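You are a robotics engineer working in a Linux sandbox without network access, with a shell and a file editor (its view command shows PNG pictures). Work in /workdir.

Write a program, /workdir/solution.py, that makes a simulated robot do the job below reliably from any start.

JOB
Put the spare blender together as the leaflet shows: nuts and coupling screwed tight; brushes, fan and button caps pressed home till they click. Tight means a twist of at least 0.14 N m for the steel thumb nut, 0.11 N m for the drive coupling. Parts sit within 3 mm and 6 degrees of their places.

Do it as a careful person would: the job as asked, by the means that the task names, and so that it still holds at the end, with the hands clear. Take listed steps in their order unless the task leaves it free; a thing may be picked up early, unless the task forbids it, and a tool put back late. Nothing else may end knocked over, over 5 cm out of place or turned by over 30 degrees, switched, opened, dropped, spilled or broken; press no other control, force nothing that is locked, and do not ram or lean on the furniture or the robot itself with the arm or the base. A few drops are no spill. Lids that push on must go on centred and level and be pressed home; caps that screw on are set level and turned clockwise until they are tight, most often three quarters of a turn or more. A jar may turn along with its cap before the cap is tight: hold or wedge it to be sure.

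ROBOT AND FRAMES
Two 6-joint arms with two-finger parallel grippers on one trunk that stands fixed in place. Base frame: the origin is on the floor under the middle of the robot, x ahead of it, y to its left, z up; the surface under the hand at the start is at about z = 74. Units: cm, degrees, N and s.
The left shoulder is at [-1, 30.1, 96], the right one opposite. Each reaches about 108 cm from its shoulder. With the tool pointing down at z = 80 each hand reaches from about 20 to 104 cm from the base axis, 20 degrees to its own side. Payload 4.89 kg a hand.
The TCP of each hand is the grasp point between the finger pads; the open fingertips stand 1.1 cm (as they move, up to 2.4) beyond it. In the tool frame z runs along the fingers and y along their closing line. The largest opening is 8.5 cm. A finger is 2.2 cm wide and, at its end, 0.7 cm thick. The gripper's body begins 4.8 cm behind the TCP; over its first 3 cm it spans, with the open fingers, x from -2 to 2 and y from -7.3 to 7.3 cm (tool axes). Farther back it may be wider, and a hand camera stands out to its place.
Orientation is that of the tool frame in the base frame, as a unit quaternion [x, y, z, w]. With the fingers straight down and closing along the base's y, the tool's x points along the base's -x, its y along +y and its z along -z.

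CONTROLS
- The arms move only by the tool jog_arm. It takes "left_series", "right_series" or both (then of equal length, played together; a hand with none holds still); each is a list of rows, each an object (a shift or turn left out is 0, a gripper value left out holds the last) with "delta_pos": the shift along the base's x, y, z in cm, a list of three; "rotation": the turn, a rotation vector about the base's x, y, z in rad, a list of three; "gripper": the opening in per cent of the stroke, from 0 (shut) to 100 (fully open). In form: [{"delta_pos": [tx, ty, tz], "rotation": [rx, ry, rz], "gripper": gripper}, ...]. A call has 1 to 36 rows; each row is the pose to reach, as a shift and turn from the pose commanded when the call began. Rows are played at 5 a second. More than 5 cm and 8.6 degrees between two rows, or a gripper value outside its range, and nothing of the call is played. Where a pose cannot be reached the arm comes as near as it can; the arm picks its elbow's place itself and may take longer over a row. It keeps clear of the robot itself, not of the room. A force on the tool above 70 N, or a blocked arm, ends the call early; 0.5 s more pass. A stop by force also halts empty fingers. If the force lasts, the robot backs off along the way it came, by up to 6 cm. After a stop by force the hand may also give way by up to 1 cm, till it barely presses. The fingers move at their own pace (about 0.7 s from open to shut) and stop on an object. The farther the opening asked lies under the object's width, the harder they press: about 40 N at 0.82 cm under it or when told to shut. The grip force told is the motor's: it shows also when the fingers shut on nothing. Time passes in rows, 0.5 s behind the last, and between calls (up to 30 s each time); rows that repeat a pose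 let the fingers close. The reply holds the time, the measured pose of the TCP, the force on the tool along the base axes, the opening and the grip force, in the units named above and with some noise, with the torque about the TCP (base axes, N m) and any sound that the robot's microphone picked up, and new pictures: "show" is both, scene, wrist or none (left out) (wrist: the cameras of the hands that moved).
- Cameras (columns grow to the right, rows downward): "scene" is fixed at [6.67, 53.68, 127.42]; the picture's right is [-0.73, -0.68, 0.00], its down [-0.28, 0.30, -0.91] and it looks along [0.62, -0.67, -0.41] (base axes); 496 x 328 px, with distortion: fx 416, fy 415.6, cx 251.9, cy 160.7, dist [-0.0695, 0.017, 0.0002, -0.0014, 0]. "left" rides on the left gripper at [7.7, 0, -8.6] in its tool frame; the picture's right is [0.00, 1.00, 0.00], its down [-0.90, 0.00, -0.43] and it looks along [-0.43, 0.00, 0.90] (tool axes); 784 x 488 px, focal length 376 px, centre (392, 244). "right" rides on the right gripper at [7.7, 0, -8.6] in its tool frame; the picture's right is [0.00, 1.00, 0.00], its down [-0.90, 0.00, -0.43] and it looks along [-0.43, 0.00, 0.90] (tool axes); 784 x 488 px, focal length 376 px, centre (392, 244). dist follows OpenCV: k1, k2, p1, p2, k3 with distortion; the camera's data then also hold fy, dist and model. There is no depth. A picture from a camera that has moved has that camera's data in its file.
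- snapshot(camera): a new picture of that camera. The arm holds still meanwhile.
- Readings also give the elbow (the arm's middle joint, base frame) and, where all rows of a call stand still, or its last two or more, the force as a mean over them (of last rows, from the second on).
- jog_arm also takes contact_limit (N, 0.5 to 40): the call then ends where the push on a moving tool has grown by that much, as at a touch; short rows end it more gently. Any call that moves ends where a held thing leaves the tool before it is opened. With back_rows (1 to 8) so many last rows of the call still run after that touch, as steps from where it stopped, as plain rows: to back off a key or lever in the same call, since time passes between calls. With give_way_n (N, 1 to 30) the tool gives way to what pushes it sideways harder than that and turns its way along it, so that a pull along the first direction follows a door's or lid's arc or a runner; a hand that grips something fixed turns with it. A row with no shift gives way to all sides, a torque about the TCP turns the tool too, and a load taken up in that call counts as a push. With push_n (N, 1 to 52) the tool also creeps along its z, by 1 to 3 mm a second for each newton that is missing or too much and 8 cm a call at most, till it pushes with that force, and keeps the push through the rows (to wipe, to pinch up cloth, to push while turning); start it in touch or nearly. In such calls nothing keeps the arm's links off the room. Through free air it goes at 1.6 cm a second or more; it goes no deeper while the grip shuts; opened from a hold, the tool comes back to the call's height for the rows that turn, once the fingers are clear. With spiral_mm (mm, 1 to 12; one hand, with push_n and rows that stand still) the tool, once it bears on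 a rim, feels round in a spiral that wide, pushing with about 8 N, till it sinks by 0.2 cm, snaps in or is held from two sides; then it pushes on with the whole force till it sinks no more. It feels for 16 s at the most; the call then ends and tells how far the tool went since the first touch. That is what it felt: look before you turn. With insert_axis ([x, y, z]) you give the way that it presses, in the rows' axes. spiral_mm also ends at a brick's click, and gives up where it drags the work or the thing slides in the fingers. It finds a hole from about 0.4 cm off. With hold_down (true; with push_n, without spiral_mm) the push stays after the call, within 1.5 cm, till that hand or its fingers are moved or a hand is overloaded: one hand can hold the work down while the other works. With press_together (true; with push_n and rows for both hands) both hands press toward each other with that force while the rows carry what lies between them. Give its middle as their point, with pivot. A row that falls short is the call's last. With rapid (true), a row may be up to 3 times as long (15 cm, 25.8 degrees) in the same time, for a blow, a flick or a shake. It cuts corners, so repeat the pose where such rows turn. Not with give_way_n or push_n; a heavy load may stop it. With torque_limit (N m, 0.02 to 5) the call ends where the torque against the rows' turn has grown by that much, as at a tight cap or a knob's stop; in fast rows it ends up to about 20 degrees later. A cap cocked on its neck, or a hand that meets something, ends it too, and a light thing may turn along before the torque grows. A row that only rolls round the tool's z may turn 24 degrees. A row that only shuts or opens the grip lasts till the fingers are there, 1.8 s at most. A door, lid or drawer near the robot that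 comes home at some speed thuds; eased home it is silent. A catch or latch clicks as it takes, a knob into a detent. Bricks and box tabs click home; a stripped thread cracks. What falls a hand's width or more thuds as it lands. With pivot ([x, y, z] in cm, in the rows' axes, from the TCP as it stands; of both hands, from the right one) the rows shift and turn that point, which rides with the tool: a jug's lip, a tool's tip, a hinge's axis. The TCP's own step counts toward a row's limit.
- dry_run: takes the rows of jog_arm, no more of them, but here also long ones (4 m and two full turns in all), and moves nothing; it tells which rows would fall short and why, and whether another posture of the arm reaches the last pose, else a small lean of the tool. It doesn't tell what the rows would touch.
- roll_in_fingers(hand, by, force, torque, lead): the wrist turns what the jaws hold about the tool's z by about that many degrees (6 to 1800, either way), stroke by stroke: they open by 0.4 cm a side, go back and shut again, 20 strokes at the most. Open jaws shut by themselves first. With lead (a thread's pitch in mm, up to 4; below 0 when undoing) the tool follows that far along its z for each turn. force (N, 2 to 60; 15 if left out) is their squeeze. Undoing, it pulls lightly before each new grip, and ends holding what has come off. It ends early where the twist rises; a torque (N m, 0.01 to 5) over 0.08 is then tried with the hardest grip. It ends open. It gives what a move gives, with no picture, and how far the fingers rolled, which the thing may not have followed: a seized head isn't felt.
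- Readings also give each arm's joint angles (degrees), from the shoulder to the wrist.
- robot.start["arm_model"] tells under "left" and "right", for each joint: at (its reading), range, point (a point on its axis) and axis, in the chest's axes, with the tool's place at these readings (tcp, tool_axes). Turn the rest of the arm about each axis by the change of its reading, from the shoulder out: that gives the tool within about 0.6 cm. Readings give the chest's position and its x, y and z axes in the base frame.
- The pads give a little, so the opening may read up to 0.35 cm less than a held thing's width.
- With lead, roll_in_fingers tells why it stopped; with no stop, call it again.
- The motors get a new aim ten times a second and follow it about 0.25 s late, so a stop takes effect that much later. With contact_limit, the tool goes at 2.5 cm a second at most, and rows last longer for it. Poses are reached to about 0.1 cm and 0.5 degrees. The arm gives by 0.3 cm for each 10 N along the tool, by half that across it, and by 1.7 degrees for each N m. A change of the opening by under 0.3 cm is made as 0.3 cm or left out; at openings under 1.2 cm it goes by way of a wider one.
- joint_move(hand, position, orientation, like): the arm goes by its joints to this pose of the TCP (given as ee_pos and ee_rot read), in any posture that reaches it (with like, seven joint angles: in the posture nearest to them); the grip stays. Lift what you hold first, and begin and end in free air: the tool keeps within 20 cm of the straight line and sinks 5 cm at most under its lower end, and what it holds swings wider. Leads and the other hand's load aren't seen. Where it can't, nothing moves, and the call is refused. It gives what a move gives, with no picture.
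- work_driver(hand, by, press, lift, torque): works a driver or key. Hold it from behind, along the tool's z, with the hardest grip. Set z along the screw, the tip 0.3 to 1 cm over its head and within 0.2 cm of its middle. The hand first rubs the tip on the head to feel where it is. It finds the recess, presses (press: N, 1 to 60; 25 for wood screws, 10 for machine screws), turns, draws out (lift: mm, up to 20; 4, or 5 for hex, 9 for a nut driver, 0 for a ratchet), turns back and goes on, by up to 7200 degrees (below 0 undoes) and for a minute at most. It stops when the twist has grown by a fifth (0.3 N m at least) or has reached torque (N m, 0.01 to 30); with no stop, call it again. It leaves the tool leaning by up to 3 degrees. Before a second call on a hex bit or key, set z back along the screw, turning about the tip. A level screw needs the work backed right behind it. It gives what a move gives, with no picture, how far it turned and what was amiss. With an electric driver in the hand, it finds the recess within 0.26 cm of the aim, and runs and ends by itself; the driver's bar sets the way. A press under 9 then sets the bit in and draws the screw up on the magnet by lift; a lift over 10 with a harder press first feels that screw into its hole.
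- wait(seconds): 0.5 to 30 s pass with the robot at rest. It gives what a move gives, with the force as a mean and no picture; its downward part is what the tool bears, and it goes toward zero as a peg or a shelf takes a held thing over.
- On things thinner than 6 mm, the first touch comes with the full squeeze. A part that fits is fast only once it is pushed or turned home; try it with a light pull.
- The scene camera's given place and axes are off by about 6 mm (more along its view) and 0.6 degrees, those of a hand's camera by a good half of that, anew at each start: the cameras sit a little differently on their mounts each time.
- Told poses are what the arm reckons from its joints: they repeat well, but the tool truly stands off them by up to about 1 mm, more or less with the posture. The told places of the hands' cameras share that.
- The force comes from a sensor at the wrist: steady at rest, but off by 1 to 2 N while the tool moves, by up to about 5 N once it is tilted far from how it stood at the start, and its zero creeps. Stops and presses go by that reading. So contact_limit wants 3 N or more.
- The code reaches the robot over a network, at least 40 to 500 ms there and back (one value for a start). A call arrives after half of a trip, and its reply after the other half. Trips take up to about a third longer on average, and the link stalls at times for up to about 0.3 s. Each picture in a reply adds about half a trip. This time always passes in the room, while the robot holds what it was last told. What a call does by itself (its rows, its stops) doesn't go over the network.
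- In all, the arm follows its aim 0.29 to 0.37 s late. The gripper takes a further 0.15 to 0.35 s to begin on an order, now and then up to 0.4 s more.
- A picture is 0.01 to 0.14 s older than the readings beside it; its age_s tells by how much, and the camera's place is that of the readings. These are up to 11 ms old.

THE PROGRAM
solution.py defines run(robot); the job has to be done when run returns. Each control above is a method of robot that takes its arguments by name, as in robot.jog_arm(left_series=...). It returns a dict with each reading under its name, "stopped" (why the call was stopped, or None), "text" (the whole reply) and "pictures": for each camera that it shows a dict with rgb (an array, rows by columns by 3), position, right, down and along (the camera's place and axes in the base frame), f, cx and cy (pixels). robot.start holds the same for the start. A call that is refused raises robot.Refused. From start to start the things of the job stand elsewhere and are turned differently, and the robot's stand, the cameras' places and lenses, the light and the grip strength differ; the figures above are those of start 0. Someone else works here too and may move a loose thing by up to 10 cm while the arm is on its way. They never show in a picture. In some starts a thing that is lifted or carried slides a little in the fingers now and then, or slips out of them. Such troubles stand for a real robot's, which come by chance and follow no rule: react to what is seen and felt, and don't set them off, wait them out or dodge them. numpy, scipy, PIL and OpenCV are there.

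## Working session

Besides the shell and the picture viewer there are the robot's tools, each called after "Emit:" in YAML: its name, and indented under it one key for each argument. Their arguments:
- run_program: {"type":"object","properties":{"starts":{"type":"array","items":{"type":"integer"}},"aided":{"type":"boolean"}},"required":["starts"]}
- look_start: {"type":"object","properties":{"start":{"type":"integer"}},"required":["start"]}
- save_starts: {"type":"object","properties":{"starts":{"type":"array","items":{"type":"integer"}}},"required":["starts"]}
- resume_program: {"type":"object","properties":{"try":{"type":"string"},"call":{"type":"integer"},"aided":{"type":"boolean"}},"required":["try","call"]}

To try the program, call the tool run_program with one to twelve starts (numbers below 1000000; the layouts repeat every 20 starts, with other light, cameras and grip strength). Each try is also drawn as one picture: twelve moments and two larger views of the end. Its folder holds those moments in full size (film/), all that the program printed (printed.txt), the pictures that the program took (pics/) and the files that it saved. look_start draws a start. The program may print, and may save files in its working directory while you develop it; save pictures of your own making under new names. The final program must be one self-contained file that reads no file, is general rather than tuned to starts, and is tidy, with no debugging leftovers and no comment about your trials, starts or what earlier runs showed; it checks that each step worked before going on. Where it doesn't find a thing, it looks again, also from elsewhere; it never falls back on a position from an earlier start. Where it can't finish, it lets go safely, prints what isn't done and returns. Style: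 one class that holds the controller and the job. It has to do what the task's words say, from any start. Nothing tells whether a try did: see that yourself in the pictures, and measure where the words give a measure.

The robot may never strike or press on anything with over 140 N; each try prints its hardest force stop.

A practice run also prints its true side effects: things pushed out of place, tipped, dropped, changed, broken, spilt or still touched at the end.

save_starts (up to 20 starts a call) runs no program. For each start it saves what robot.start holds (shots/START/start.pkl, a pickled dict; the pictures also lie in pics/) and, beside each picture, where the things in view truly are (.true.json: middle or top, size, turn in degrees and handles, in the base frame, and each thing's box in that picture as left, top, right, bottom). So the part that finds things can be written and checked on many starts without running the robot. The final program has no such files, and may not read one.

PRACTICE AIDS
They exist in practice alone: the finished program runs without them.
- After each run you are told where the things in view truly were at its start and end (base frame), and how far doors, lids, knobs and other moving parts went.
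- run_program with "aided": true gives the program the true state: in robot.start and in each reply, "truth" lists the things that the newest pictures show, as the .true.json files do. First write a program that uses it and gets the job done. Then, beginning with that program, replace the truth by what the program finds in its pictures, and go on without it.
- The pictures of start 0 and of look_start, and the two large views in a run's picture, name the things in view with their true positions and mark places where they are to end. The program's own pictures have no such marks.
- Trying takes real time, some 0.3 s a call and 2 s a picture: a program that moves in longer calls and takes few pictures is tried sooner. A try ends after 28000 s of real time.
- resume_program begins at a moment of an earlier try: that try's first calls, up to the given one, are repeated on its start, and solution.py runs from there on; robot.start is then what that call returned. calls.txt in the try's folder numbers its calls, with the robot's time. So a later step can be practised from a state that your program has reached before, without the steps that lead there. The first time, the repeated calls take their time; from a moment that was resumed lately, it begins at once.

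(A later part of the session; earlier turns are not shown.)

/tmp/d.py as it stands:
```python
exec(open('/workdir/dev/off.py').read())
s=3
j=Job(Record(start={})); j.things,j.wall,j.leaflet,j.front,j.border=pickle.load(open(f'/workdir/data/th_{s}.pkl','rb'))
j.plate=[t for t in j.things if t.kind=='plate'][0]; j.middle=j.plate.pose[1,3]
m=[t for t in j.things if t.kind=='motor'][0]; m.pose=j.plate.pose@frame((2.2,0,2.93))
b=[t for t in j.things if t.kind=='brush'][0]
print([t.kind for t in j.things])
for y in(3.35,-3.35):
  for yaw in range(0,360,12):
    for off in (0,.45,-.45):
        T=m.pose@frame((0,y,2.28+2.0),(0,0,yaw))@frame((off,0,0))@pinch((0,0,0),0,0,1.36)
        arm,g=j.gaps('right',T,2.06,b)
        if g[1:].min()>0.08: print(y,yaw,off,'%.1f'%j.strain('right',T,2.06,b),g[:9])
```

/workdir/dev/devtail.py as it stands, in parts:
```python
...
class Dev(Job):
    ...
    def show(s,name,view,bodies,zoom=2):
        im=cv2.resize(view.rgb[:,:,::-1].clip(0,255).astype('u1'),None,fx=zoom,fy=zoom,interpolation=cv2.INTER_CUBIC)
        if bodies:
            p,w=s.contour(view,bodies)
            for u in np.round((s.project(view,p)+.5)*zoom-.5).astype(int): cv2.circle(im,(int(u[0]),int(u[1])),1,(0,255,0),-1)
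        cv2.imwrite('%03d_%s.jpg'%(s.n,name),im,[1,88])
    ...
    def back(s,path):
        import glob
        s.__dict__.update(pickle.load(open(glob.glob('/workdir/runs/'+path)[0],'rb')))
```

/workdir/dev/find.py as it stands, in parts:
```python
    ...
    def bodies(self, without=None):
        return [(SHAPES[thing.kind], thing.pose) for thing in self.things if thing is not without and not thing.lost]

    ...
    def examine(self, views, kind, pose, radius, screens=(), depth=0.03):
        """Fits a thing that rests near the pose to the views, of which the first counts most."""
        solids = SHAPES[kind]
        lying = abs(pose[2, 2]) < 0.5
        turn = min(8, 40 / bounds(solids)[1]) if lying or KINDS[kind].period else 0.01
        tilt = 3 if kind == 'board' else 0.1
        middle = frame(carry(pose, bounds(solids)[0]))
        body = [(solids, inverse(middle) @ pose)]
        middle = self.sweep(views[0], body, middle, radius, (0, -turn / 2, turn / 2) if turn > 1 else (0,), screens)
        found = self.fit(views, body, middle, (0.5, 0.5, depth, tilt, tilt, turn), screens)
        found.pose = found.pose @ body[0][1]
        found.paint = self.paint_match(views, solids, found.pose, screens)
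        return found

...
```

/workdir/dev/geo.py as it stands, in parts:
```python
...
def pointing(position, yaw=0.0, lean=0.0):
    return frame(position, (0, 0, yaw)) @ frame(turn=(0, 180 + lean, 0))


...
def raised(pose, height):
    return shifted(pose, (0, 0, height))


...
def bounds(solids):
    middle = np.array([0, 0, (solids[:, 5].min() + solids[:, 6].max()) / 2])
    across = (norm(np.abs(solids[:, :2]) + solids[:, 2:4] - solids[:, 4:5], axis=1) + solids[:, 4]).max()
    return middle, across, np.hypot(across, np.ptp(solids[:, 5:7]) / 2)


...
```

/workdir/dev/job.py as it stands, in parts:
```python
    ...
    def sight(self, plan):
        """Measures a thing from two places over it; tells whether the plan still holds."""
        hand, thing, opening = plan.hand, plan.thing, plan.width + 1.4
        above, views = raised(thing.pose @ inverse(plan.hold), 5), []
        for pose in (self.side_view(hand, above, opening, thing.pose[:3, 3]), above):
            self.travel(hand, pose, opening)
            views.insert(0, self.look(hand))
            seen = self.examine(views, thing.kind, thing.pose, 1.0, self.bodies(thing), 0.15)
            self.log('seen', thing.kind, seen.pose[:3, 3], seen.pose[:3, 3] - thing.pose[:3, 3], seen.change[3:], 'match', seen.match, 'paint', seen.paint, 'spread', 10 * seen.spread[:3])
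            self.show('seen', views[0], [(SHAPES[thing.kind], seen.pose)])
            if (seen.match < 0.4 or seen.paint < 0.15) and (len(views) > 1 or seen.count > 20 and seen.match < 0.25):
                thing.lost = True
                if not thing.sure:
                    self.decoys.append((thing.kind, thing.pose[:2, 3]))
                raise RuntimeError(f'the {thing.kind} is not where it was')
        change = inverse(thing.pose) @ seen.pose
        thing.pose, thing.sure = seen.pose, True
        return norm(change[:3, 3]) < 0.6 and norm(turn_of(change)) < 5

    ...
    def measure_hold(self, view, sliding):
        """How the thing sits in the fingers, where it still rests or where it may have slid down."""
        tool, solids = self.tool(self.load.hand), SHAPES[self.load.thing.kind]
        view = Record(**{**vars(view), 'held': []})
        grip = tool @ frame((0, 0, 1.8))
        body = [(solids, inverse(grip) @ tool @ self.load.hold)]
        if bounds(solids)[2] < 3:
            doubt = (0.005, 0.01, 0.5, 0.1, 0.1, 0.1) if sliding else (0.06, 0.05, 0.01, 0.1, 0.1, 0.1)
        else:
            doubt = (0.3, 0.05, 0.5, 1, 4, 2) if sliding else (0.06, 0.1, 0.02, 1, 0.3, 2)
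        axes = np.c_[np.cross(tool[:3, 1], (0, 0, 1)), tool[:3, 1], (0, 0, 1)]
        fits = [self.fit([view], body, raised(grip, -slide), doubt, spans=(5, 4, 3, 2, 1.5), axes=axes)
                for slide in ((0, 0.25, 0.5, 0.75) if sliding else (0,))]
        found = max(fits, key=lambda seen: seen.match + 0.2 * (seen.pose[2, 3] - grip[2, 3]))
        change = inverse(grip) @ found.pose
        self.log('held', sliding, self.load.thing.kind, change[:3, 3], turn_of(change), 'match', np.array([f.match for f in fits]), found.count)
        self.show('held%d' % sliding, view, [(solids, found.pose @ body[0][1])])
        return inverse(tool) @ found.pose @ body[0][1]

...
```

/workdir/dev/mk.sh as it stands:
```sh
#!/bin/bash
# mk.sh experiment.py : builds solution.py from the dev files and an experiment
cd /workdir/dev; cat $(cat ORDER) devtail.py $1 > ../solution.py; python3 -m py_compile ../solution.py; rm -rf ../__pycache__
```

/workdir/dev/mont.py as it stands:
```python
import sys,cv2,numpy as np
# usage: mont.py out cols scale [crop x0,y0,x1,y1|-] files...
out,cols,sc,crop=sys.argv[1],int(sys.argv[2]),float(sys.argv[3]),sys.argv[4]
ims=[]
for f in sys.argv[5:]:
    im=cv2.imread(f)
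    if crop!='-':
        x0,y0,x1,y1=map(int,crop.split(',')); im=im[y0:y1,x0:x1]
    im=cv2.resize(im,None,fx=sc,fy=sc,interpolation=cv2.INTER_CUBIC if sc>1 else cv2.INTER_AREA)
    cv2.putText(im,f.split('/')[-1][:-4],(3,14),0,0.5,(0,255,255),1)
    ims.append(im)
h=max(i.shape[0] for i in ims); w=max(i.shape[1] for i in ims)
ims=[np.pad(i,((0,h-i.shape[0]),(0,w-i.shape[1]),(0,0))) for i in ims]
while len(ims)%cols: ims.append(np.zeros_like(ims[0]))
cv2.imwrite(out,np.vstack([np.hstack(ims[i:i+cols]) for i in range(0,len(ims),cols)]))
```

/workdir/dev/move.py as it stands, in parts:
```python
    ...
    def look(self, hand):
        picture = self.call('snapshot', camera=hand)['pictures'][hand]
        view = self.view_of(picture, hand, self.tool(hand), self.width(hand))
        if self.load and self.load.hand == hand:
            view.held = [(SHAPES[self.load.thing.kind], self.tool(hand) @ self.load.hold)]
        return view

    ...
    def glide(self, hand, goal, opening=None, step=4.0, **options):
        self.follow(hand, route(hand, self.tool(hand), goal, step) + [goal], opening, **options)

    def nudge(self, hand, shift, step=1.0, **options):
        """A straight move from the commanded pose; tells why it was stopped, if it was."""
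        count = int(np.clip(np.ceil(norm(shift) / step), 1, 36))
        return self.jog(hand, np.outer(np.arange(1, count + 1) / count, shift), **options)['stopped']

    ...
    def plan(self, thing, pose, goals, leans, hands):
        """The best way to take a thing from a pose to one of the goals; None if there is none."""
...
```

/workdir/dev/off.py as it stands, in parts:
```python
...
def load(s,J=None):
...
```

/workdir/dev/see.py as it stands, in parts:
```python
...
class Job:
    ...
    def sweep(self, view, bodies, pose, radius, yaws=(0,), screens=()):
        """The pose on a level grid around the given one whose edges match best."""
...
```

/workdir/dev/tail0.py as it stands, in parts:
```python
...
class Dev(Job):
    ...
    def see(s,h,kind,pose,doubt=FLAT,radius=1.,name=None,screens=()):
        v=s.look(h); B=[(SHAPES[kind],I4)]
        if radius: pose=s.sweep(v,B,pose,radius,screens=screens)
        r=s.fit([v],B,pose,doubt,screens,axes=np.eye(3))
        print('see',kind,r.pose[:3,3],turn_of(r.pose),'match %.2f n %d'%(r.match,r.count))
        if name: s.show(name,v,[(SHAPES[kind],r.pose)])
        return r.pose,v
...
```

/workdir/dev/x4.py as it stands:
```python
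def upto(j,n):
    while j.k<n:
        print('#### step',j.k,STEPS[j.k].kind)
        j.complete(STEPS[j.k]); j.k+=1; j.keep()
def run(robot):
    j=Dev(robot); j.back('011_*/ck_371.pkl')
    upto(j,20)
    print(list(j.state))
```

View /workdir/view/m.jpg

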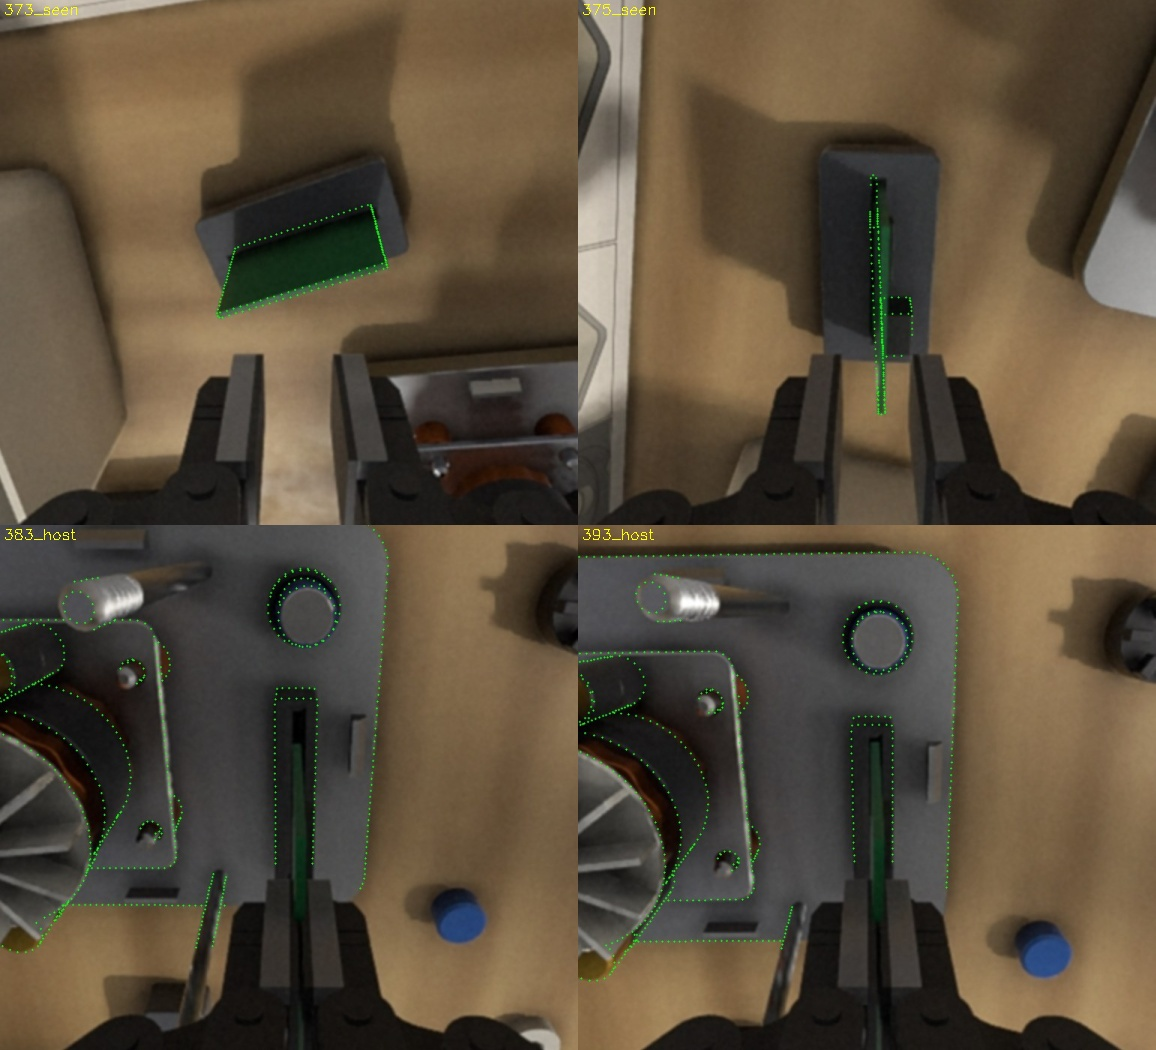

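```bash
cd /workdir/dev; cat > x5.py <<'E'
def run(robot):
    j=Dev(robot); j.back('017_*/ck_383.pkl'); h='right'
    j.nudge(h,(0,0,12),3)
    j.glide(h,pointing((66,-25,104),90))
    j.glide('left',pointing((40,0,108)))
    for k,(p,yaw,lean) in enumerate([((56,-25,96),0,-50),((54,-16,84),0,15),((54,-13,84),0,-15),((52,-16,84),-90,15)]):
        if k==1: j.nudge('left',(-6,0,0),3); j.glide(h,pointing((66,-42,108),90))
        j.glide('left',pointing(p,yaw,lean)); v=j.look('left'); j.show('v',v,[],2)
E
./mk.sh x5.py; python3 - <<'E'
exec(open('/workdir/dev/off.py').read())
for s in (2,3):
    for d in pickle.load(open(f'/workdir/data/sv_{s}.pkl','rb'))[:2]:
        for t in d['truth'] or []:
            if 'board' in t['name'] or 'card' in t['name']: print(t)
E
ls /workdir/view | head -50
```

```text
{'name': 'circuit board', 'centre': [73.4, -9.8, 77.0], 'size': [6.0, 1.2, 5.5], 'yaw': -78.0, 'tilt': 4, 'foot_top_z': [74.2, 79.8]}
{'name': 'circuit board', 'centre': [73.4, -9.8, 77.0], 'size': [6.0, 1.2, 5.5], 'yaw': -78.0, 'tilt': 4, 'foot_top_z': [74.2, 79.8]}
{'name': 'circuit board', 'centre': [77.2, -7.0, 77.0], 'size': [6.0, 1.2, 5.5], 'yaw': -97.0, 'tilt': 4, 'foot_top_z': [74.2, 79.8]}
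{'name': 'circuit board', 'centre': [77.2, -7.0, 77.0], 'size': [6.0, 1.2, 5.5], 'yaw': -97.0, 'tilt': 4, 'foot_top_z': [74.2, 79.8]}
a.jpg
a.png
b.png
m.jpg
scenes.png
```

Emit:
resume_program:
  try: "017_start22"
  call: 383

```text
start 22: the program ran to its end; ended at 670 s after 13 calls; force stops 0; side effects: bl chassis is still touched; bl card is still touched; picture: runs/018_start22/film.png
truly, at the start (base frame, cm): rubber mount middle [51.6, 9.9, 74.7], turned -118.0 degrees; rubber mount middle [50.0, -3.9, 74.7], turned 8.0 degrees; rubber mount middle [55.6, 12.0, 74.7], turned 82.0 degrees; rubber mount middle [77.1, -3.1, 74.7], turned -4.0 degrees; blender motor middle [53.8, -32.2, 79.1], turned 91.0 degrees; circuit board middle [73.4, -9.8, 77.0], turned -78.0 degrees; capacitor middle [67.2, -6.2, 75.6], turned 162.0 degrees; blender housing middle [71.2, 8.6, 78.6], turned 178.0 degrees; blender deck middle [73.3, -44.3, 75.1], turned 75.0 degrees; shaft seal middle [41.8, -1.5, 74.4], turned 65.0 degrees; carbon brush middle [50.8, 1.6, 74.7], turned 69.0 degrees; carbon brush middle [51.1, 15.6, 74.7], turned -107.0 degrees; cooling fan middle [76.0, -23.8, 74.7], turned -8.0 degrees; steel thumb nut middle [61.6, -31.9, 75.0], turned -147.0 degrees; steel thumb nut middle [44.7, -42.5, 75.0], turned -94.0 degrees; drive coupling middle [43.7, -21.5, 75.0], turned -64.0 degrees
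truly, at the end (base frame, cm): rubber mount middle [60.6, -25.2, 76.3], turned -4.0 degrees; rubber mount middle [59.2, -19.9, 76.3], turned 35.0 degrees; blender motor middle [62.4, -21.8, 82.1], turned 105.0 degrees; circuit board middle [65.5, -41.9, 104.8], turned -90.0 degrees; capacitor middle [56.0, -28.2, 77.2], turned -129.0 degrees; blender housing middle [71.2, 8.6, 78.6], turned 178.0 degrees; blender deck middle [73.3, -44.3, 75.1], turned 75.0 degrees; shaft seal middle [41.8, -1.5, 74.4], turned 65.0 degrees; carbon brush middle [61.6, -18.6, 80.8], turned 74.0 degrees; cooling fan middle [62.4, -21.8, 83.3], turned 81.0 degrees; steel thumb nut middle [61.6, -31.9, 75.0], turned -147.0 degrees; steel thumb nut middle [44.7, -42.5, 75.0], turned -94.0 degrees; drive coupling middle [43.7, -21.5, 75.0], turned -64.0 degrees; green button cap middle [42.9, -51.2, 74.6], turned -55.0 degrees; blue button cap middle [46.4, -9.1, 74.6], turned -74.0 degrees; yellow button cap middle [45.3, -38.1, 74.6], turned -38.0 degrees
```

```bash
cd /workdir/runs/018_start22; cat printed.txt | cut -c1-200; python3 - <<'E'
import cv2,glob,numpy as np
fs=sorted(glob.glob('*_v.jpg')); ims=[]
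for f in fs:
    im=cv2.imread(f); im=(255*(im/255.)**.6).astype('u1')
    ims.append(cv2.resize(im[0:800,330:1230],(620,551)))
cv2.imwrite('/workdir/view/m.jpg',np.vstack([np.hstack(ims[:2]),np.hstack(ims[2:4])])); print(fs)
E
```

```text
['388_v.jpg', '392_v.jpg', '394_v.jpg', '396_v.jpg']
```

View /workdir/view/m.jpg

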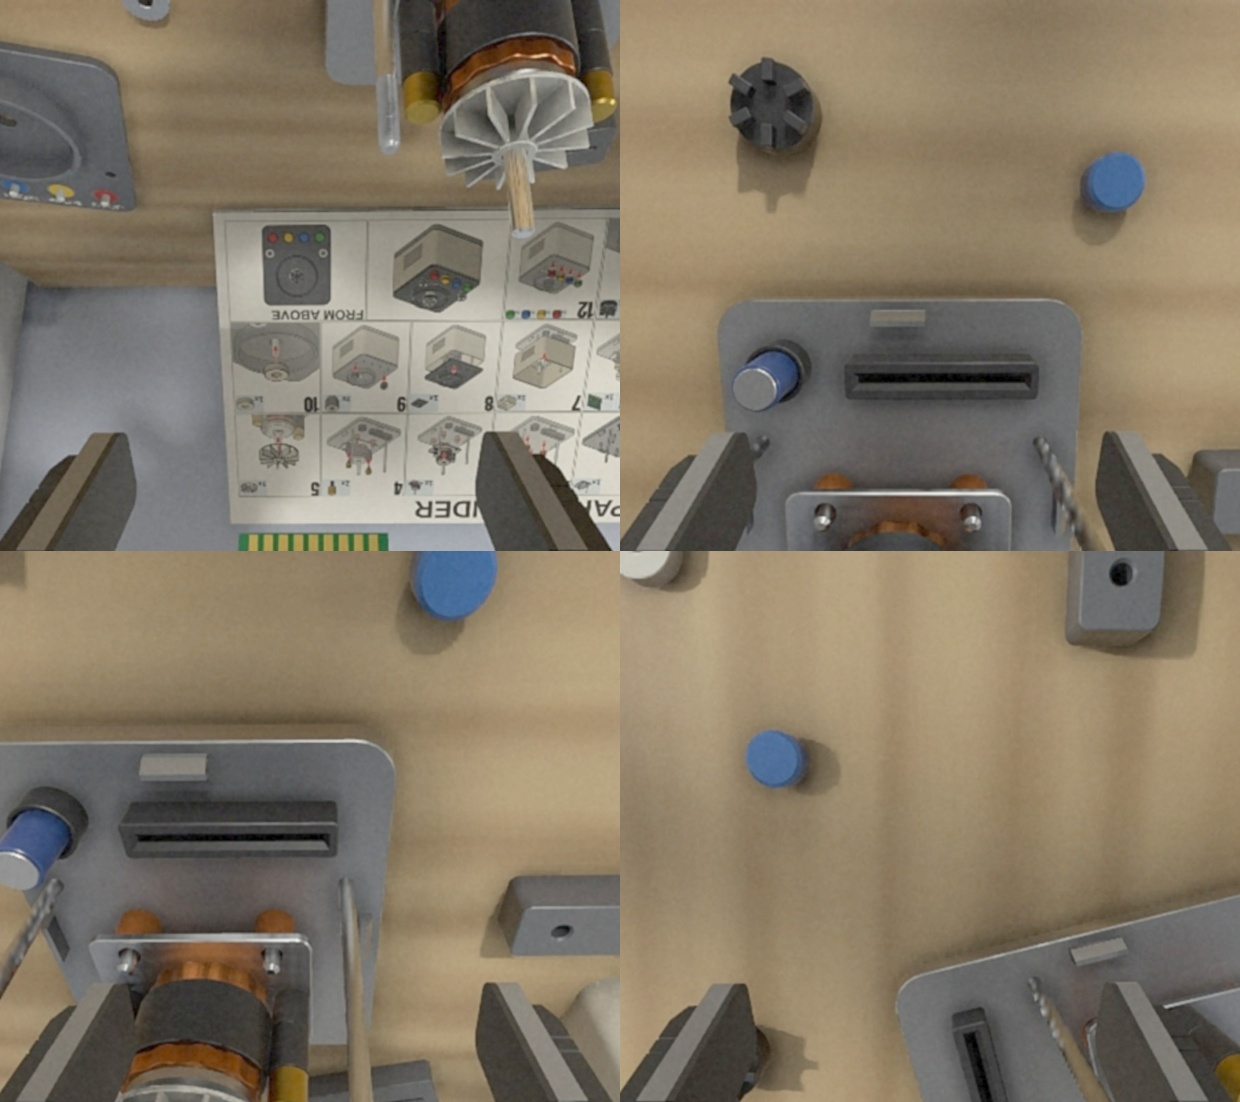

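```bash
cd /workdir/dev; python3 - <<'E'
s=open('job.py').read()
s=s.replace("""        above, views = raised(thing.pose @ inverse(plan.hold), 5), []
        for pose in""","""        above, views, guesses = raised(thing.pose @ inverse(plan.hold), 5), [], [(thing.pose, 1.0)]
        for pose in""")
s=s.replace("""            seen = self.examine(views, thing.kind, thing.pose, 1.0, self.bodies(thing), 0.15)
""","""            seen = max((self.examine(views, thing.kind, *guess, self.bodies(thing), 0.15) for guess in guesses),
                       key=lambda seen: seen.match)
            guesses.append((seen.pose, 0))
""")
s=s.replace("""        if bounds(solids)[2] < 3:
            doubt""","""        if self.load.thing.kind not in ('motor', 'housing', 'deck'):
            doubt""")
s=s.replace("""doubt, spans=(5, 4, 3, 2, 1.5), axes=axes)""","""doubt, self.bodies(self.load.thing), (5, 4, 3, 2, 1.5), axes)""")
open('job.py','w').write(s)
s=open('find.py').read()
s=s.replace("""        middle = self.sweep(views[0], body, middle, radius, (0, -turn / 2, turn / 2) if turn > 1 else (0,), screens)
""","""        if radius:
            middle = self.sweep(views[0], body, middle, radius, (0, -turn / 2, turn / 2) if turn > 1 else (0,), screens)
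""")
open('find.py','w').write(s)
E
./mk.sh x4.py
```

```text
(no output)
```

Emit:
resume_program:
  try: "011_start22"
  call: 371

```text
start 22: the program crashed; ended at 1195 s after 266 calls; force stops 0; side effects: none; picture: runs/019_start22/film.png
truly, at the start (base frame, cm): rubber mount middle [51.6, 9.9, 74.7], turned -118.0 degrees; rubber mount middle [50.0, -3.9, 74.7], turned 8.0 degrees; rubber mount middle [55.6, 12.0, 74.7], turned 82.0 degrees; rubber mount middle [77.1, -3.1, 74.7], turned -4.0 degrees; blender motor middle [53.8, -32.2, 79.1], turned 91.0 degrees; circuit board middle [73.4, -9.8, 77.0], turned -78.0 degrees; capacitor middle [67.2, -6.2, 75.6], turned 162.0 degrees; blender housing middle [71.2, 8.6, 78.6], turned 178.0 degrees; blender deck middle [73.3, -44.3, 75.1], turned 75.0 degrees; shaft seal middle [41.8, -1.5, 74.4], turned 65.0 degrees; carbon brush middle [50.8, 1.6, 74.7], turned 69.0 degrees; carbon brush middle [51.1, 15.6, 74.7], turned -107.0 degrees; cooling fan middle [76.0, -23.8, 74.7], turned -8.0 degrees; steel thumb nut middle [61.6, -31.9, 75.0], turned -147.0 degrees; steel thumb nut middle [44.7, -42.5, 75.0], turned -94.0 degrees; drive coupling middle [43.7, -21.5, 75.0], turned -64.0 degrees
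truly, at the end (base frame, cm): blender motor middle [61.4, -18.3, 82.1], turned 89.0 degrees; blender housing middle [59.3, -18.4, 80.2], turned 89.0 degrees; blender deck middle [59.4, -18.2, 85.9], turned -91.0 degrees; shaft seal middle [41.8, -1.5, 74.4], turned 65.0 degrees; steel thumb nut middle [56.6, -23.8, 86.4], turned -166.0 degrees; steel thumb nut middle [37.2, -29.0, 75.0], turned 4.0 degrees; drive coupling middle [43.7, -21.5, 75.0], turned -64.0 degrees; green button cap middle [42.9, -51.2, 74.6], turned -55.0 degrees; blue button cap middle [46.4, -9.1, 74.6], turned -74.0 degrees; yellow button cap middle [45.3, -38.1, 74.6], turned -38.0 degrees; red button cap middle [44.8, -31.0, 74.6], turned -148.0 degrees; blender chassis middle [59.3, -18.3, 80.5], turned -91.0 degrees; brush stand middle [58.7, -0.5, 75.0], turned -90.0 degrees; oak stave middle [52.1, 31.8, 78.2], turned -90.0 degrees; oak stave middle [56.9, 36.3, 78.2], turned -90.0 degrees; oak stave middle [56.9, 31.8, 78.2], turned -90.0 degrees
] T [-0.12, 0.02, 0.0] w 2.07 g 34.5
plan nut right 3.03 direct [ 56.61 -23.52  85.64] tool z [ 0.  0. -1.] x [-0.8  -0.59  0.01]
seen nut [ 37.1  -27.02  73.88] [ 0.1  -0.02 -0.12] [-0.  0. -0.] match 0.73 paint 0.59 spread [0.16 0.47 1.09]
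seen nut [ 37.1  -27.05  73.94] [ 0.1  -0.05 -0.06] [-0.01  0.    0.  ] match 0.76 paint 0.55 spread [0.12 0.09 0.26]
   grip #580 p [-0.02 -0.02 -0.06] F [ 0.8  1.2 -0.2] T [-0.15, 0.14, 0.02] w 1.96 g 32.2
held False nut [-0.06 -0.06 -0.  ] [-0.    0.01  0.  ] match [0.75] 31
held True nut [-0. -0. -0.] [-0.    0.01  0.  ] match [ 0.75  0.75 -0.04  0.03] 31
   #582 jog_arm stopped in row 5 (right hand): the held thing left the tool; the commanded pose is now the measured one
   LOST #582 p [ 37.07 -27.07  79.42] F [ 1.1  1.3 -0.8] T [-0.18, 0.15, 0.02] w 1.04 g 0.1
!!!! the nut is not in the fingers
search nut False [(np.float64(0.37), array([ 36.92, -29.09,  74.  ]), np.float64(1.0)), (np.float64(0.36), array([ 38.18, -28.85,  75.04]), np.float64(-0.0)), (np.float64(0.21), array([ 35.14, -29.14,  75.05]), np.float64(-0.0))]
plan nut right 7.52 relay [ 37. -27.  74.] tool z [-0.08 -0.25 -0.97] x [-0.3  -0.92  0.26]
seen nut [ 37.87 -29.72  73.97] [ 0.95 -0.62 -0.02] [-0.  0.  0.] match 0.34 paint 0.22 spread [0.33 0.27 1.36]
seen nut [ 37.86 -29.76  73.87] [ 0.94 -0.67 -0.13] [-0. -0.  0.] match 0.33 paint 0.21 spread [0.12 0.19 0.6 ]
!!!! the nut is not where it was
search nut False [(np.float64(0.29), array([ 38.89, -28.84,  75.04]), np.float64(0.0)), (np.float64(0.22), array([ 35.18, -29.51,  75.04]), np.float64(-0.0)), (np.float64(0.06), array([ 48.75, -23.1 ,  75.04]), np.float64(0.0))]
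search nut True [(np.float64(0.64), array([74.63, -7.71, 75.04]), np.float64(-0.0)), (np.float64(0.47), array([84.96,  6.61, 75.04]), np.float64(-0.0)), (np.float64(0.42), array([ 75.77, -11.95,  75.04]), np.float64(-0.0))]
!!!! no hand can get at the nut
Traceback (most recent call last):
  File "solution.py", line 1327, in run
    upto(j,20)
    ~~~~^^^^^^
  File "solution.py", line 1324, in upto
    j.complete(STEPS[j.k]); j.k+=1; j.keep()
    ~~~~~~~~~~^^^^^^^^^^^^
  File "solution.py", line 1291, in complete
    raise RuntimeError(f'the {step.kind} is not in its place')
RuntimeError: the nut is not in its place
```

```bash
cd /workdir/runs/019_start22; head -150 printed.txt | cut -c1-200 | grep -v "^== check" | sed 's/(right hand)//; s/; the commanded pose is now the measured one//'
```

```text
#### step 9 board
plan board right 3.93 direct [ 53.45 -15.65  75.59] tool z [ 0.06  0.01 -1.  ] x [-0. -1.  0.]
seen board [74.12 -9.75 74.25] [0.   0.04 0.05] [ 0.03 -0.61 -0.15] match 0.80 paint 0.80 spread [0.47 0.11 0.75]
seen board [74.13 -9.75 74.28] [0.01 0.03 0.08] [-0.04  0.11  0.02] match 0.78 paint 0.71 spread [0.18 0.1  0.2 ]
   grip #384 p [ 0.01 -0.01  0.01] F [0.6 0.1 0. ] T [-0.02, 0.08, 0.03] w 0.21 g 34.6
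held False board [ 0.01 -0.04  0.  ] [ 0.04 -0.   -0.01] match [0.72] 57
held True board [-0.    0.    0.02] [ 0.02 -0.    0.  ] match [0.73 0.73 0.72 0.72] 57
held True board [0.   0.   0.03] [-0.02  0.01  0.02] match [0.88 0.88 0.88 0.88] 93
group [-0.02  0.   -0.02] [-0.02 -0.13 -0.21] match 0.70 868
host plate [ 0.01 -0.    0.03 -0.07  0.18  0.08] match 0.82 342 spread [0.07 0.07 0.16]
   #390 jog_arm stopped in row 11 : touch
   down #390 p [ 0.04 -0.02  0.15] F [0.4 0.4 0.7] T [-0.04, 0.06, 0.03] w 0.21 g 34.3
   #391 jog_arm stopped in row 3 : touch
   down #391 p [ 0.05 -0.02  0.15] F [0.5 0.  0.5] T [-0.01, 0.03, 0.03] w 0.21 g 33.9
   push 8 #392 p [ 0.05 -0.01  0.15] F [ 0.6 -0.2  8.6] T [-0.26, 0.09, 0.02] w 0.21 g 34.3
placed board [-0.05 -0.02  0.8 ] [-0.48  0.12  0.94] match [0.56 0.56 0.57] 248 paint 0.72
#### step 10 housing
plan housing right 2.85 direct [ 58.94 -17.27  75.6 ] tool z [ 0.  0. -1.] x [ 0.  1. -0.]
seen housing [71.28  8.42 74.01] [ 0.05 -0.01  0.03] [-0.01  0.09 -0.  ] match 0.88 paint 0.50 spread [0.08 0.07 0.13]
seen housing [71.26  8.43 73.99] [ 0.03 -0.    0.01] [ 0.06 -0.04 -0.03] match 0.87 paint 0.56 spread [0.05 0.05 0.07]
   grip #409 p [-0.01  0.01 -0.01] F [ 0.3 -0.1 -0.5] T [-0.07, -0.01, -0.01] w 0.36 g 36.4
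held False housing [ 0.   -0.12 -0.01] [-0.36 -0.01 -0.23] match [0.77] 322
held True housing [ 0.   -0.   -0.02] [0.03 0.01 0.  ] match [0.77 0.73 0.73 0.65] 321
held True housing [-0.06  0.06 -0.06] [ 0.24 -0.13 -0.04] match [0.81 0.81 0.62 0.49] 317
group [ 0.01 -0.02  0.  ] [-0.06  0.01 -0.22] match 0.64 643
host plate [ 0.01  0.02  0.01  0.02 -0.03  0.06] match 0.73 258 spread [0.17 0.16 0.35]
   #415 jog_arm stopped in row 25 : touch
   down #415 p [-0.08  0.01 -0.  ] F [0.4 0.4 0. ] T [0.04, 0.27, 0.06] w 0.36 g 37.0
   push 8 #416 p [-0.08  0.04 -0.01] F [-4.1 -0.1  7.1] T [-0.55, 0.27, -0.01] w 0.36 g 37.0
placed housing [-0.01 -0.04 -0.02] [-0.01  0.07  0.17] match [0.82 0.62 0.64] 831 paint 0.51
#### step 11 deck
plan deck right 7.24 relay [70.27 12.   74.  ] tool z [ 0.   -0.5  -0.87] x [-0.22 -0.84 -0.5 ]
seen deck [ 73.29 -44.4   73.97] [-0.04 -0.23 -0.02] [-0.   -0.    0.09] match 0.85 paint 0.78 spread [0.1  0.07 0.12]
seen deck [ 73.28 -44.39  73.98] [-0.04 -0.23 -0.01] [-0.06  0.    0.02] match 0.84 paint 0.76 spread [0.05 0.05 0.06]
   grip #436 p [ 0.   -0.02 -0.05] F [-0.2 -0.4 -0.2] T [0.02, -0.18, 0.04] w 0.47 g 38.8
held False deck [ 0.05  0.01 -0.06] [-0.9  -0.76 -1.91] match [0.53] 570
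held True deck [ 0.   -0.01 -0.01] [-0.1  -0.14 -0.08] match [0.53 0.25 0.2  0.07] 569
   down #440 p [ 0.04  0.03 -0.03] F [1.  1.2 4.8] T [0.39, 0.21, 0.09] w 0.47 g 38.4
plan deck right 1.15 direct [ 58.95 -17.27  84.74] tool z [ 0.  0. -1.] x [-0. -1.  0.]
seen deck [70.25 12.14 73.97] [-0.02  0.14 -0.03] [-0.02  0.01 -0.72] match 0.89 paint 0.65 spread [0.06 0.07 0.15]
seen deck [70.26 12.13 73.98] [-0.    0.13 -0.02] [-0.05 -0.03 -0.71] match 0.87 paint 0.67 spread [0.05 0.04 0.09]
   grip #461 p [0.03 0.04 0.04] F [ 0.4  0.3 -0.4] T [-0.05, 0.1, -0.03] w 0.51 g 39.3
held False deck [-0.01 -0.02  0.  ] [-0.18  0.08 -0.3 ] match [0.84] 566
held True deck [-0. -0.  0.] [0.   0.02 0.01] match [0.84 0.84 0.57 0.26] 566
held True deck [ 0.01 -0.   -0.01] [-0.22  0.05  0.12] match [0.79 0.79 0.49 0.23] 568
group [ 0.05 -0.05 -0.02] [-0.07 -0.02  0.05] match 0.74 194
host plate [0. 0. 0. 0. 0. 0.] match 0.00 0 spread [1.5 1.5 0.5]
   #473 jog_arm stopped in row 17 : touch
   down #473 p [0.03 0.03 0.01] F [ 0.7 -0.3  0.5] T [0.08, 0.15, 0.0] w 0.51 g 38.9
   push 8 #474 p [0.03 0.03 0.01] F [-0.8 -0.4  7.4] T [-0.31, 0.2, -0.02] w 0.51 g 38.7
placed deck [-0.    0.03  0.02] [-0.11  0.05  0.04] match [0.82 0.82 0.82] 1082 paint 0.69
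#### step 12 nut
plan nut right 3.36 direct [ 56.4  -22.81  85.38] tool z [ 0.  0. -1.] x [-0.81 -0.59  0.  ]
seen nut [ 61.57 -32.    73.84] [ 0.02  0.03 -0.15] [-0. -0.  0.] match 0.73 paint 0.50 spread [0.35 0.4  1.17]
seen nut [ 61.6  -32.05  73.93] [ 0.05 -0.02 -0.06] [-0.01 -0.    0.  ] match 0.73 paint 0.55 spread [0.08 0.13 0.28]
   grip #498 p [ 0.03  0.   -0.01] F [ 0.9  0.4 -0.6] T [-0.08, 0.12, -0.01] w 1.96 g 31.5
held False nut [-0.05 -0.04  0.  ] [-0.    0.01 -0.  ] match [0.62] 32
held True nut [-0. -0.  0.] [-0.    0.01 -0.  ] match [0.62 0.62 0.14 0.13] 32
held True nut [-0.    0.    0.01] [ 0.    0.01 -0.  ] match [0.67 0.67 0.09 0.06] 32
group [-0.01  0.    0.06] [-0.17  0.13 -0.01] match 0.84 1076
host deck [ 0.   -0.08  0.04  0.1   0.23 -0.05] match 0.79 593 spread [0.07 0.15 0.19]
tip [-0.06  0.13  0.  ] match 0.53 74
   #506 jog_arm stopped in row 12 : touch
   down #506 p [-0.02  0.01  0.43] F [1.1 0.7 0.8] T [-0.12, 0.09, 0.02] w 1.96 g 30.9
   #507 jog_arm stopped in row 4 : touch
   down #507 p [-0.02  0.01  0.43] F [0.8 0.5 0.9] T [-0.11, 0.08, 0.02] w 1.96 g 31.4
   #509 roll_in_fingers fingers rolled: 1080.0 | strokes: 7
   roll #509 p [-0.04 -0.05 -0.26] F [ 1.   0.9 -0.6] T [-0.13, 0.13, 0.02] w 3.04 g 0.1
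!!!! a move was refused: row 1 steps farther than a row can; nothing moved
plan nut right 4.13 direct [ 56.39 -22.89  85.49] tool z [-0. -0. -1.] x [-0.81 -0.59  0.01]
seen nut [ 56.31 -22.81  85.73] [-0.01 -0.05 -0.18] [-0.  0.  0.] match 0.75 paint 0.72 spread [0.12 0.48 1.11]
seen nut [ 56.3  -22.78  85.63] [-0.03 -0.03 -0.28] [-0.01 -0.    0.  ] match 0.77 paint 0.65 spread [0.1  0.1  0.26]
   grip #522 p [ 0.02  0.07 -0.01] F [-0.1  3.  -0.5] T [0.0, 0.1, 0.04] w 2.03 g 36.9
held False nut [ 0.   -0.06 -0.  ] [-0. -0. -0.] match [0.68] 32
held True nut [ 0. -0.  0.] [-0. -0. -0.] match [ 0.68  0.68 -0.16  0.04] 32
held True nut [ 0.    0.   -0.17] [ 0. -0.  0.] match [0.21 0.08 0.06 0.05] 30
SLID [ 0.    0.   -0.17] [0. 0. 0.]
group [ 0.16 -0.65  0.14] [-0.08  0.37  0.46] match 0.15 1035
host deck [0.01 0.03 0.   0.   0.04 0.05] match 0.09 629 spread [0.14 0.25 0.31]
tip [-0.24  0.   -0.  ] match 0.03 74
   #536 jog_arm stopped in row 6 : touch
   down #536 p [ 0.06 -0.02  1.32] F [-2.6 -3.8 -6.8] T [-0.4, 0.11, 0.01] w 1.96 g 33.1
   #537 jog_arm stopped in row 4 : touch
   down #537 p [0.06 0.03 1.34] F [-2.3 -3.1 -7.7] T [-0.36, 0.1, -0.01] w 1.96 g 33.0
   #538 jog_arm the right tool went since the first touch: [-0.11, -0.53, -0.51] | stopped in row 3 : it sank and bears again, or is held from two sides; the commanded pose is now the meas
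   spiral #538 p [-0.07 -0.47  0.86] F [ 0.1  0.2 -9.3] T [-0.05, 0.09, 0.04] w 1.96 g 33.0
   #540 roll_in_fingers fingers rolled: 1080.0 | strokes: 7
   roll #540 p [ 0.05  0.1  -0.23] F [ 0.8  0.6 -0.4] T [-0.08, 0.13, 0.01] w 3.04 g 0.1
!!!! a move was refused: row 1 steps farther than a row can; nothing moved
plan nut right 4.11 direct [ 56.61 -23.52  85.64] tool z [-0.01  0.03 -1.  ] x [-0.8  -0.59  0.01]
seen nut [ 56.91 -24.08  86.26] [ 0.36 -0.13 -0.2 ] [-0. -0. -0.] match 0.70 paint 0.51 spread [0.51 0.36 1.34]
seen nut [ 56.79 -24.    85.96] [ 0.24 -0.04 -0.51] [-0. -0. -0.] match 0.40 paint 0.60 spread [0.18 0.2  0.56]
!!!! the nut is not where it was
search nut False [(np.float64(0.46), array([73.48, -7.88, 75.04]), np.float64(-0.0)), (np.float64(0.41), array([ 74.14, -11.96,  75.04]), np.float64(-0.0)), (np.float64(0.32), array([72.35, -7.59, 74.
plan nut right 8.19 relay [ 37. -27.  74.] tool z [ 0.03 -0.26 -0.97] x [-0.57  0.78 -0.26]
seen nut [ 44.7  -42.62  73.95] [ 0.06  0.01 -0.05] [0. 0. 0.] match 0.79 paint 0.52 spread [0.59 0.15 0.94]
seen nut [ 44.65 -42.61  74.03] [0.   0.01 0.03] [ 0.01  0.01 -0.  ] match 0.79 paint 0.45 spread [0.09 0.1  0.17]
   grip #564 p [ 0.03 -0.01  0.01] F [ 0.4  0.4 -0.3] T [-0.07, 0.06, 0.0] w 2.07 g 34.2
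held False nut [ 0.08 -0.05 -0.02] [-0.    0.01  0.  ] match [0.64] 33
held True nut [ 0. -0.  0.] [-0.    0.01  0.  ] match [0.65 0.65 0.07 0.  ] 33
   #568 jog_arm stopped in row 8 : touch
   down #568 p [ 0.05 -0.    0.01] F [ 0.5  1.1 -0.1] T [-0.12, 0.02, 0.0] w 2.07 g 34.5
plan nut right 3.03 direct [ 56.61 -23.52  85.64] tool z [ 0.  0. -1.] x [-0.8  -0.59  0.01]
seen nut [ 37.1  -27.02  73.88] [ 0.1  -0.02 -0.12] [-0.  0. -0.] match 0.73 paint 0.59 spread [0.16 0.47 1.09]
seen nut [ 37.1  -27.05  73.94] [ 0.1  -0.05 -0.06] [-0.01  0.    0.  ] match 0.76 paint 0.55 spread [0.12 0.09 0.26]
   grip #580 p [-0.02 -0.02 -0.06] F [ 0.8  1.2 -0.2] T [-0.15, 0.14, 0.02] w 1.96 g 32.2
held False nut [-0.06 -0.06 -0.  ] [-0.    0.01  0.  ] match [0.75] 31
held True nut [-0. -0. -0.] [-0.    0.01  0.  ] match [ 0.75  0.75 -0.04  0.03] 31
   #582 jog_arm stopped in row 5 : the held thing left the tool
   LOST #582 p [ 37.07 -27.07  79.42] F [ 1.1  1.3 -0.8] T [-0.18, 0.15, 0.02] w 1.04 g 0.1
!!!! the nut is not in the fingers
search nut False [(np.float64(0.37), array([ 36.92, -29.09,  74.  ]), np.float64(1.0)), (np.float64(0.36), array([ 38.18, -28.85,  75.04]), np.float64(-0.0)), (np.float64(0.21), array([ 35.14, -29.14,
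plan nut right 7.52 relay [ 37. -27.  74.] tool z [-0.08 -0.25 -0.97] x [-0.3  -0.92  0.26]
seen nut [ 37.87 -29.72  73.97] [ 0.95 -0.62 -0.02] [-0.  0.  0.] match 0.34 paint 0.22 spread [0.33 0.27 1.36]
seen nut [ 37.86 -29.76  73.87] [ 0.94 -0.67 -0.13] [-0. -0.  0.] match 0.33 paint 0.21 spread [0.12 0.19 0.6 ]
!!!! the nut is not where it was
search nut False [(np.float64(0.29), array([ 38.89, -28.84,  75.04]), np.float64(0.0)), (np.float64(0.22), array([ 35.18, -29.51,  75.04]), np.float64(-0.0)), (np.float64(0.06), array([ 48.75, -23.1 ,
search nut True [(np.float64(0.64), array([74.63, -7.71, 75.04]), np.float64(-0.0)), (np.float64(0.47), array([84.96,  6.61, 75.04]), np.float64(-0.0)), (np.float64(0.42), array([ 75.77, -11.95,  75.0
!!!! no hand can get at the nut
Traceback (most recent call last):
  File "solution.py", line 1327, in run
    upto(j,20)
    ~~~~^^^^^^
  File "solution.py", line 1324, in upto
    j.complete(STEPS[j.k]); j.k+=1; j.keep()
    ~~~~~~~~~~^^^^^^^^^^^^
  File "solution.py", line 1291, in complete
    raise RuntimeError(f'the {step.kind} is not in its place')
RuntimeError: the nut is not in its place
```

```bash
cd /workdir/runs/019_start22; ls *.jpg | tr '\n' ' '; python3 ../../dev/mont.py /workdir/view/m.jpg 2 0.7 400,100,1170,800 $(ls *placed*.jpg | head -2) $(ls *seen.jpg | tail -2)
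```

```text
373_seen.jpg 375_seen.jpg 385_held0.jpg 385_held1.jpg 388_held1.jpg 388_host.jpg 399_placed.jpg 399_placed2.jpg 401_seen.jpg 403_seen.jpg 410_held0.jpg 410_held1.jpg 413_held1.jpg 413_host.jpg 423_placed.jpg 423_placed2.jpg 425_seen.jpg 427_seen.jpg 437_held0.jpg 437_held1.jpg 444_seen.jpg 446_seen.jpg 462_held0.jpg 462_held1.jpg 465_held1.jpg 465_host.jpg 481_placed.jpg 481_placed2.jpg 483_seen.jpg 485_seen.jpg 499_held0.jpg 499_held1.jpg 504_held1.jpg 504_host.jpg 504_tip.jpg 511_seen.jpg 513_seen.jpg 523_held0.jpg 523_held1.jpg 528_held1.jpg 528_host.jpg 528_tip.jpg 543_seen.jpg 545_seen.jpg 555_seen.jpg 557_seen.jpg 565_held0.jpg 565_held1.jpg 572_seen.jpg 574_seen.jpg 581_held0.jpg 581_held1.jpg 593_seen.jpg 595_seen.jpg 
```

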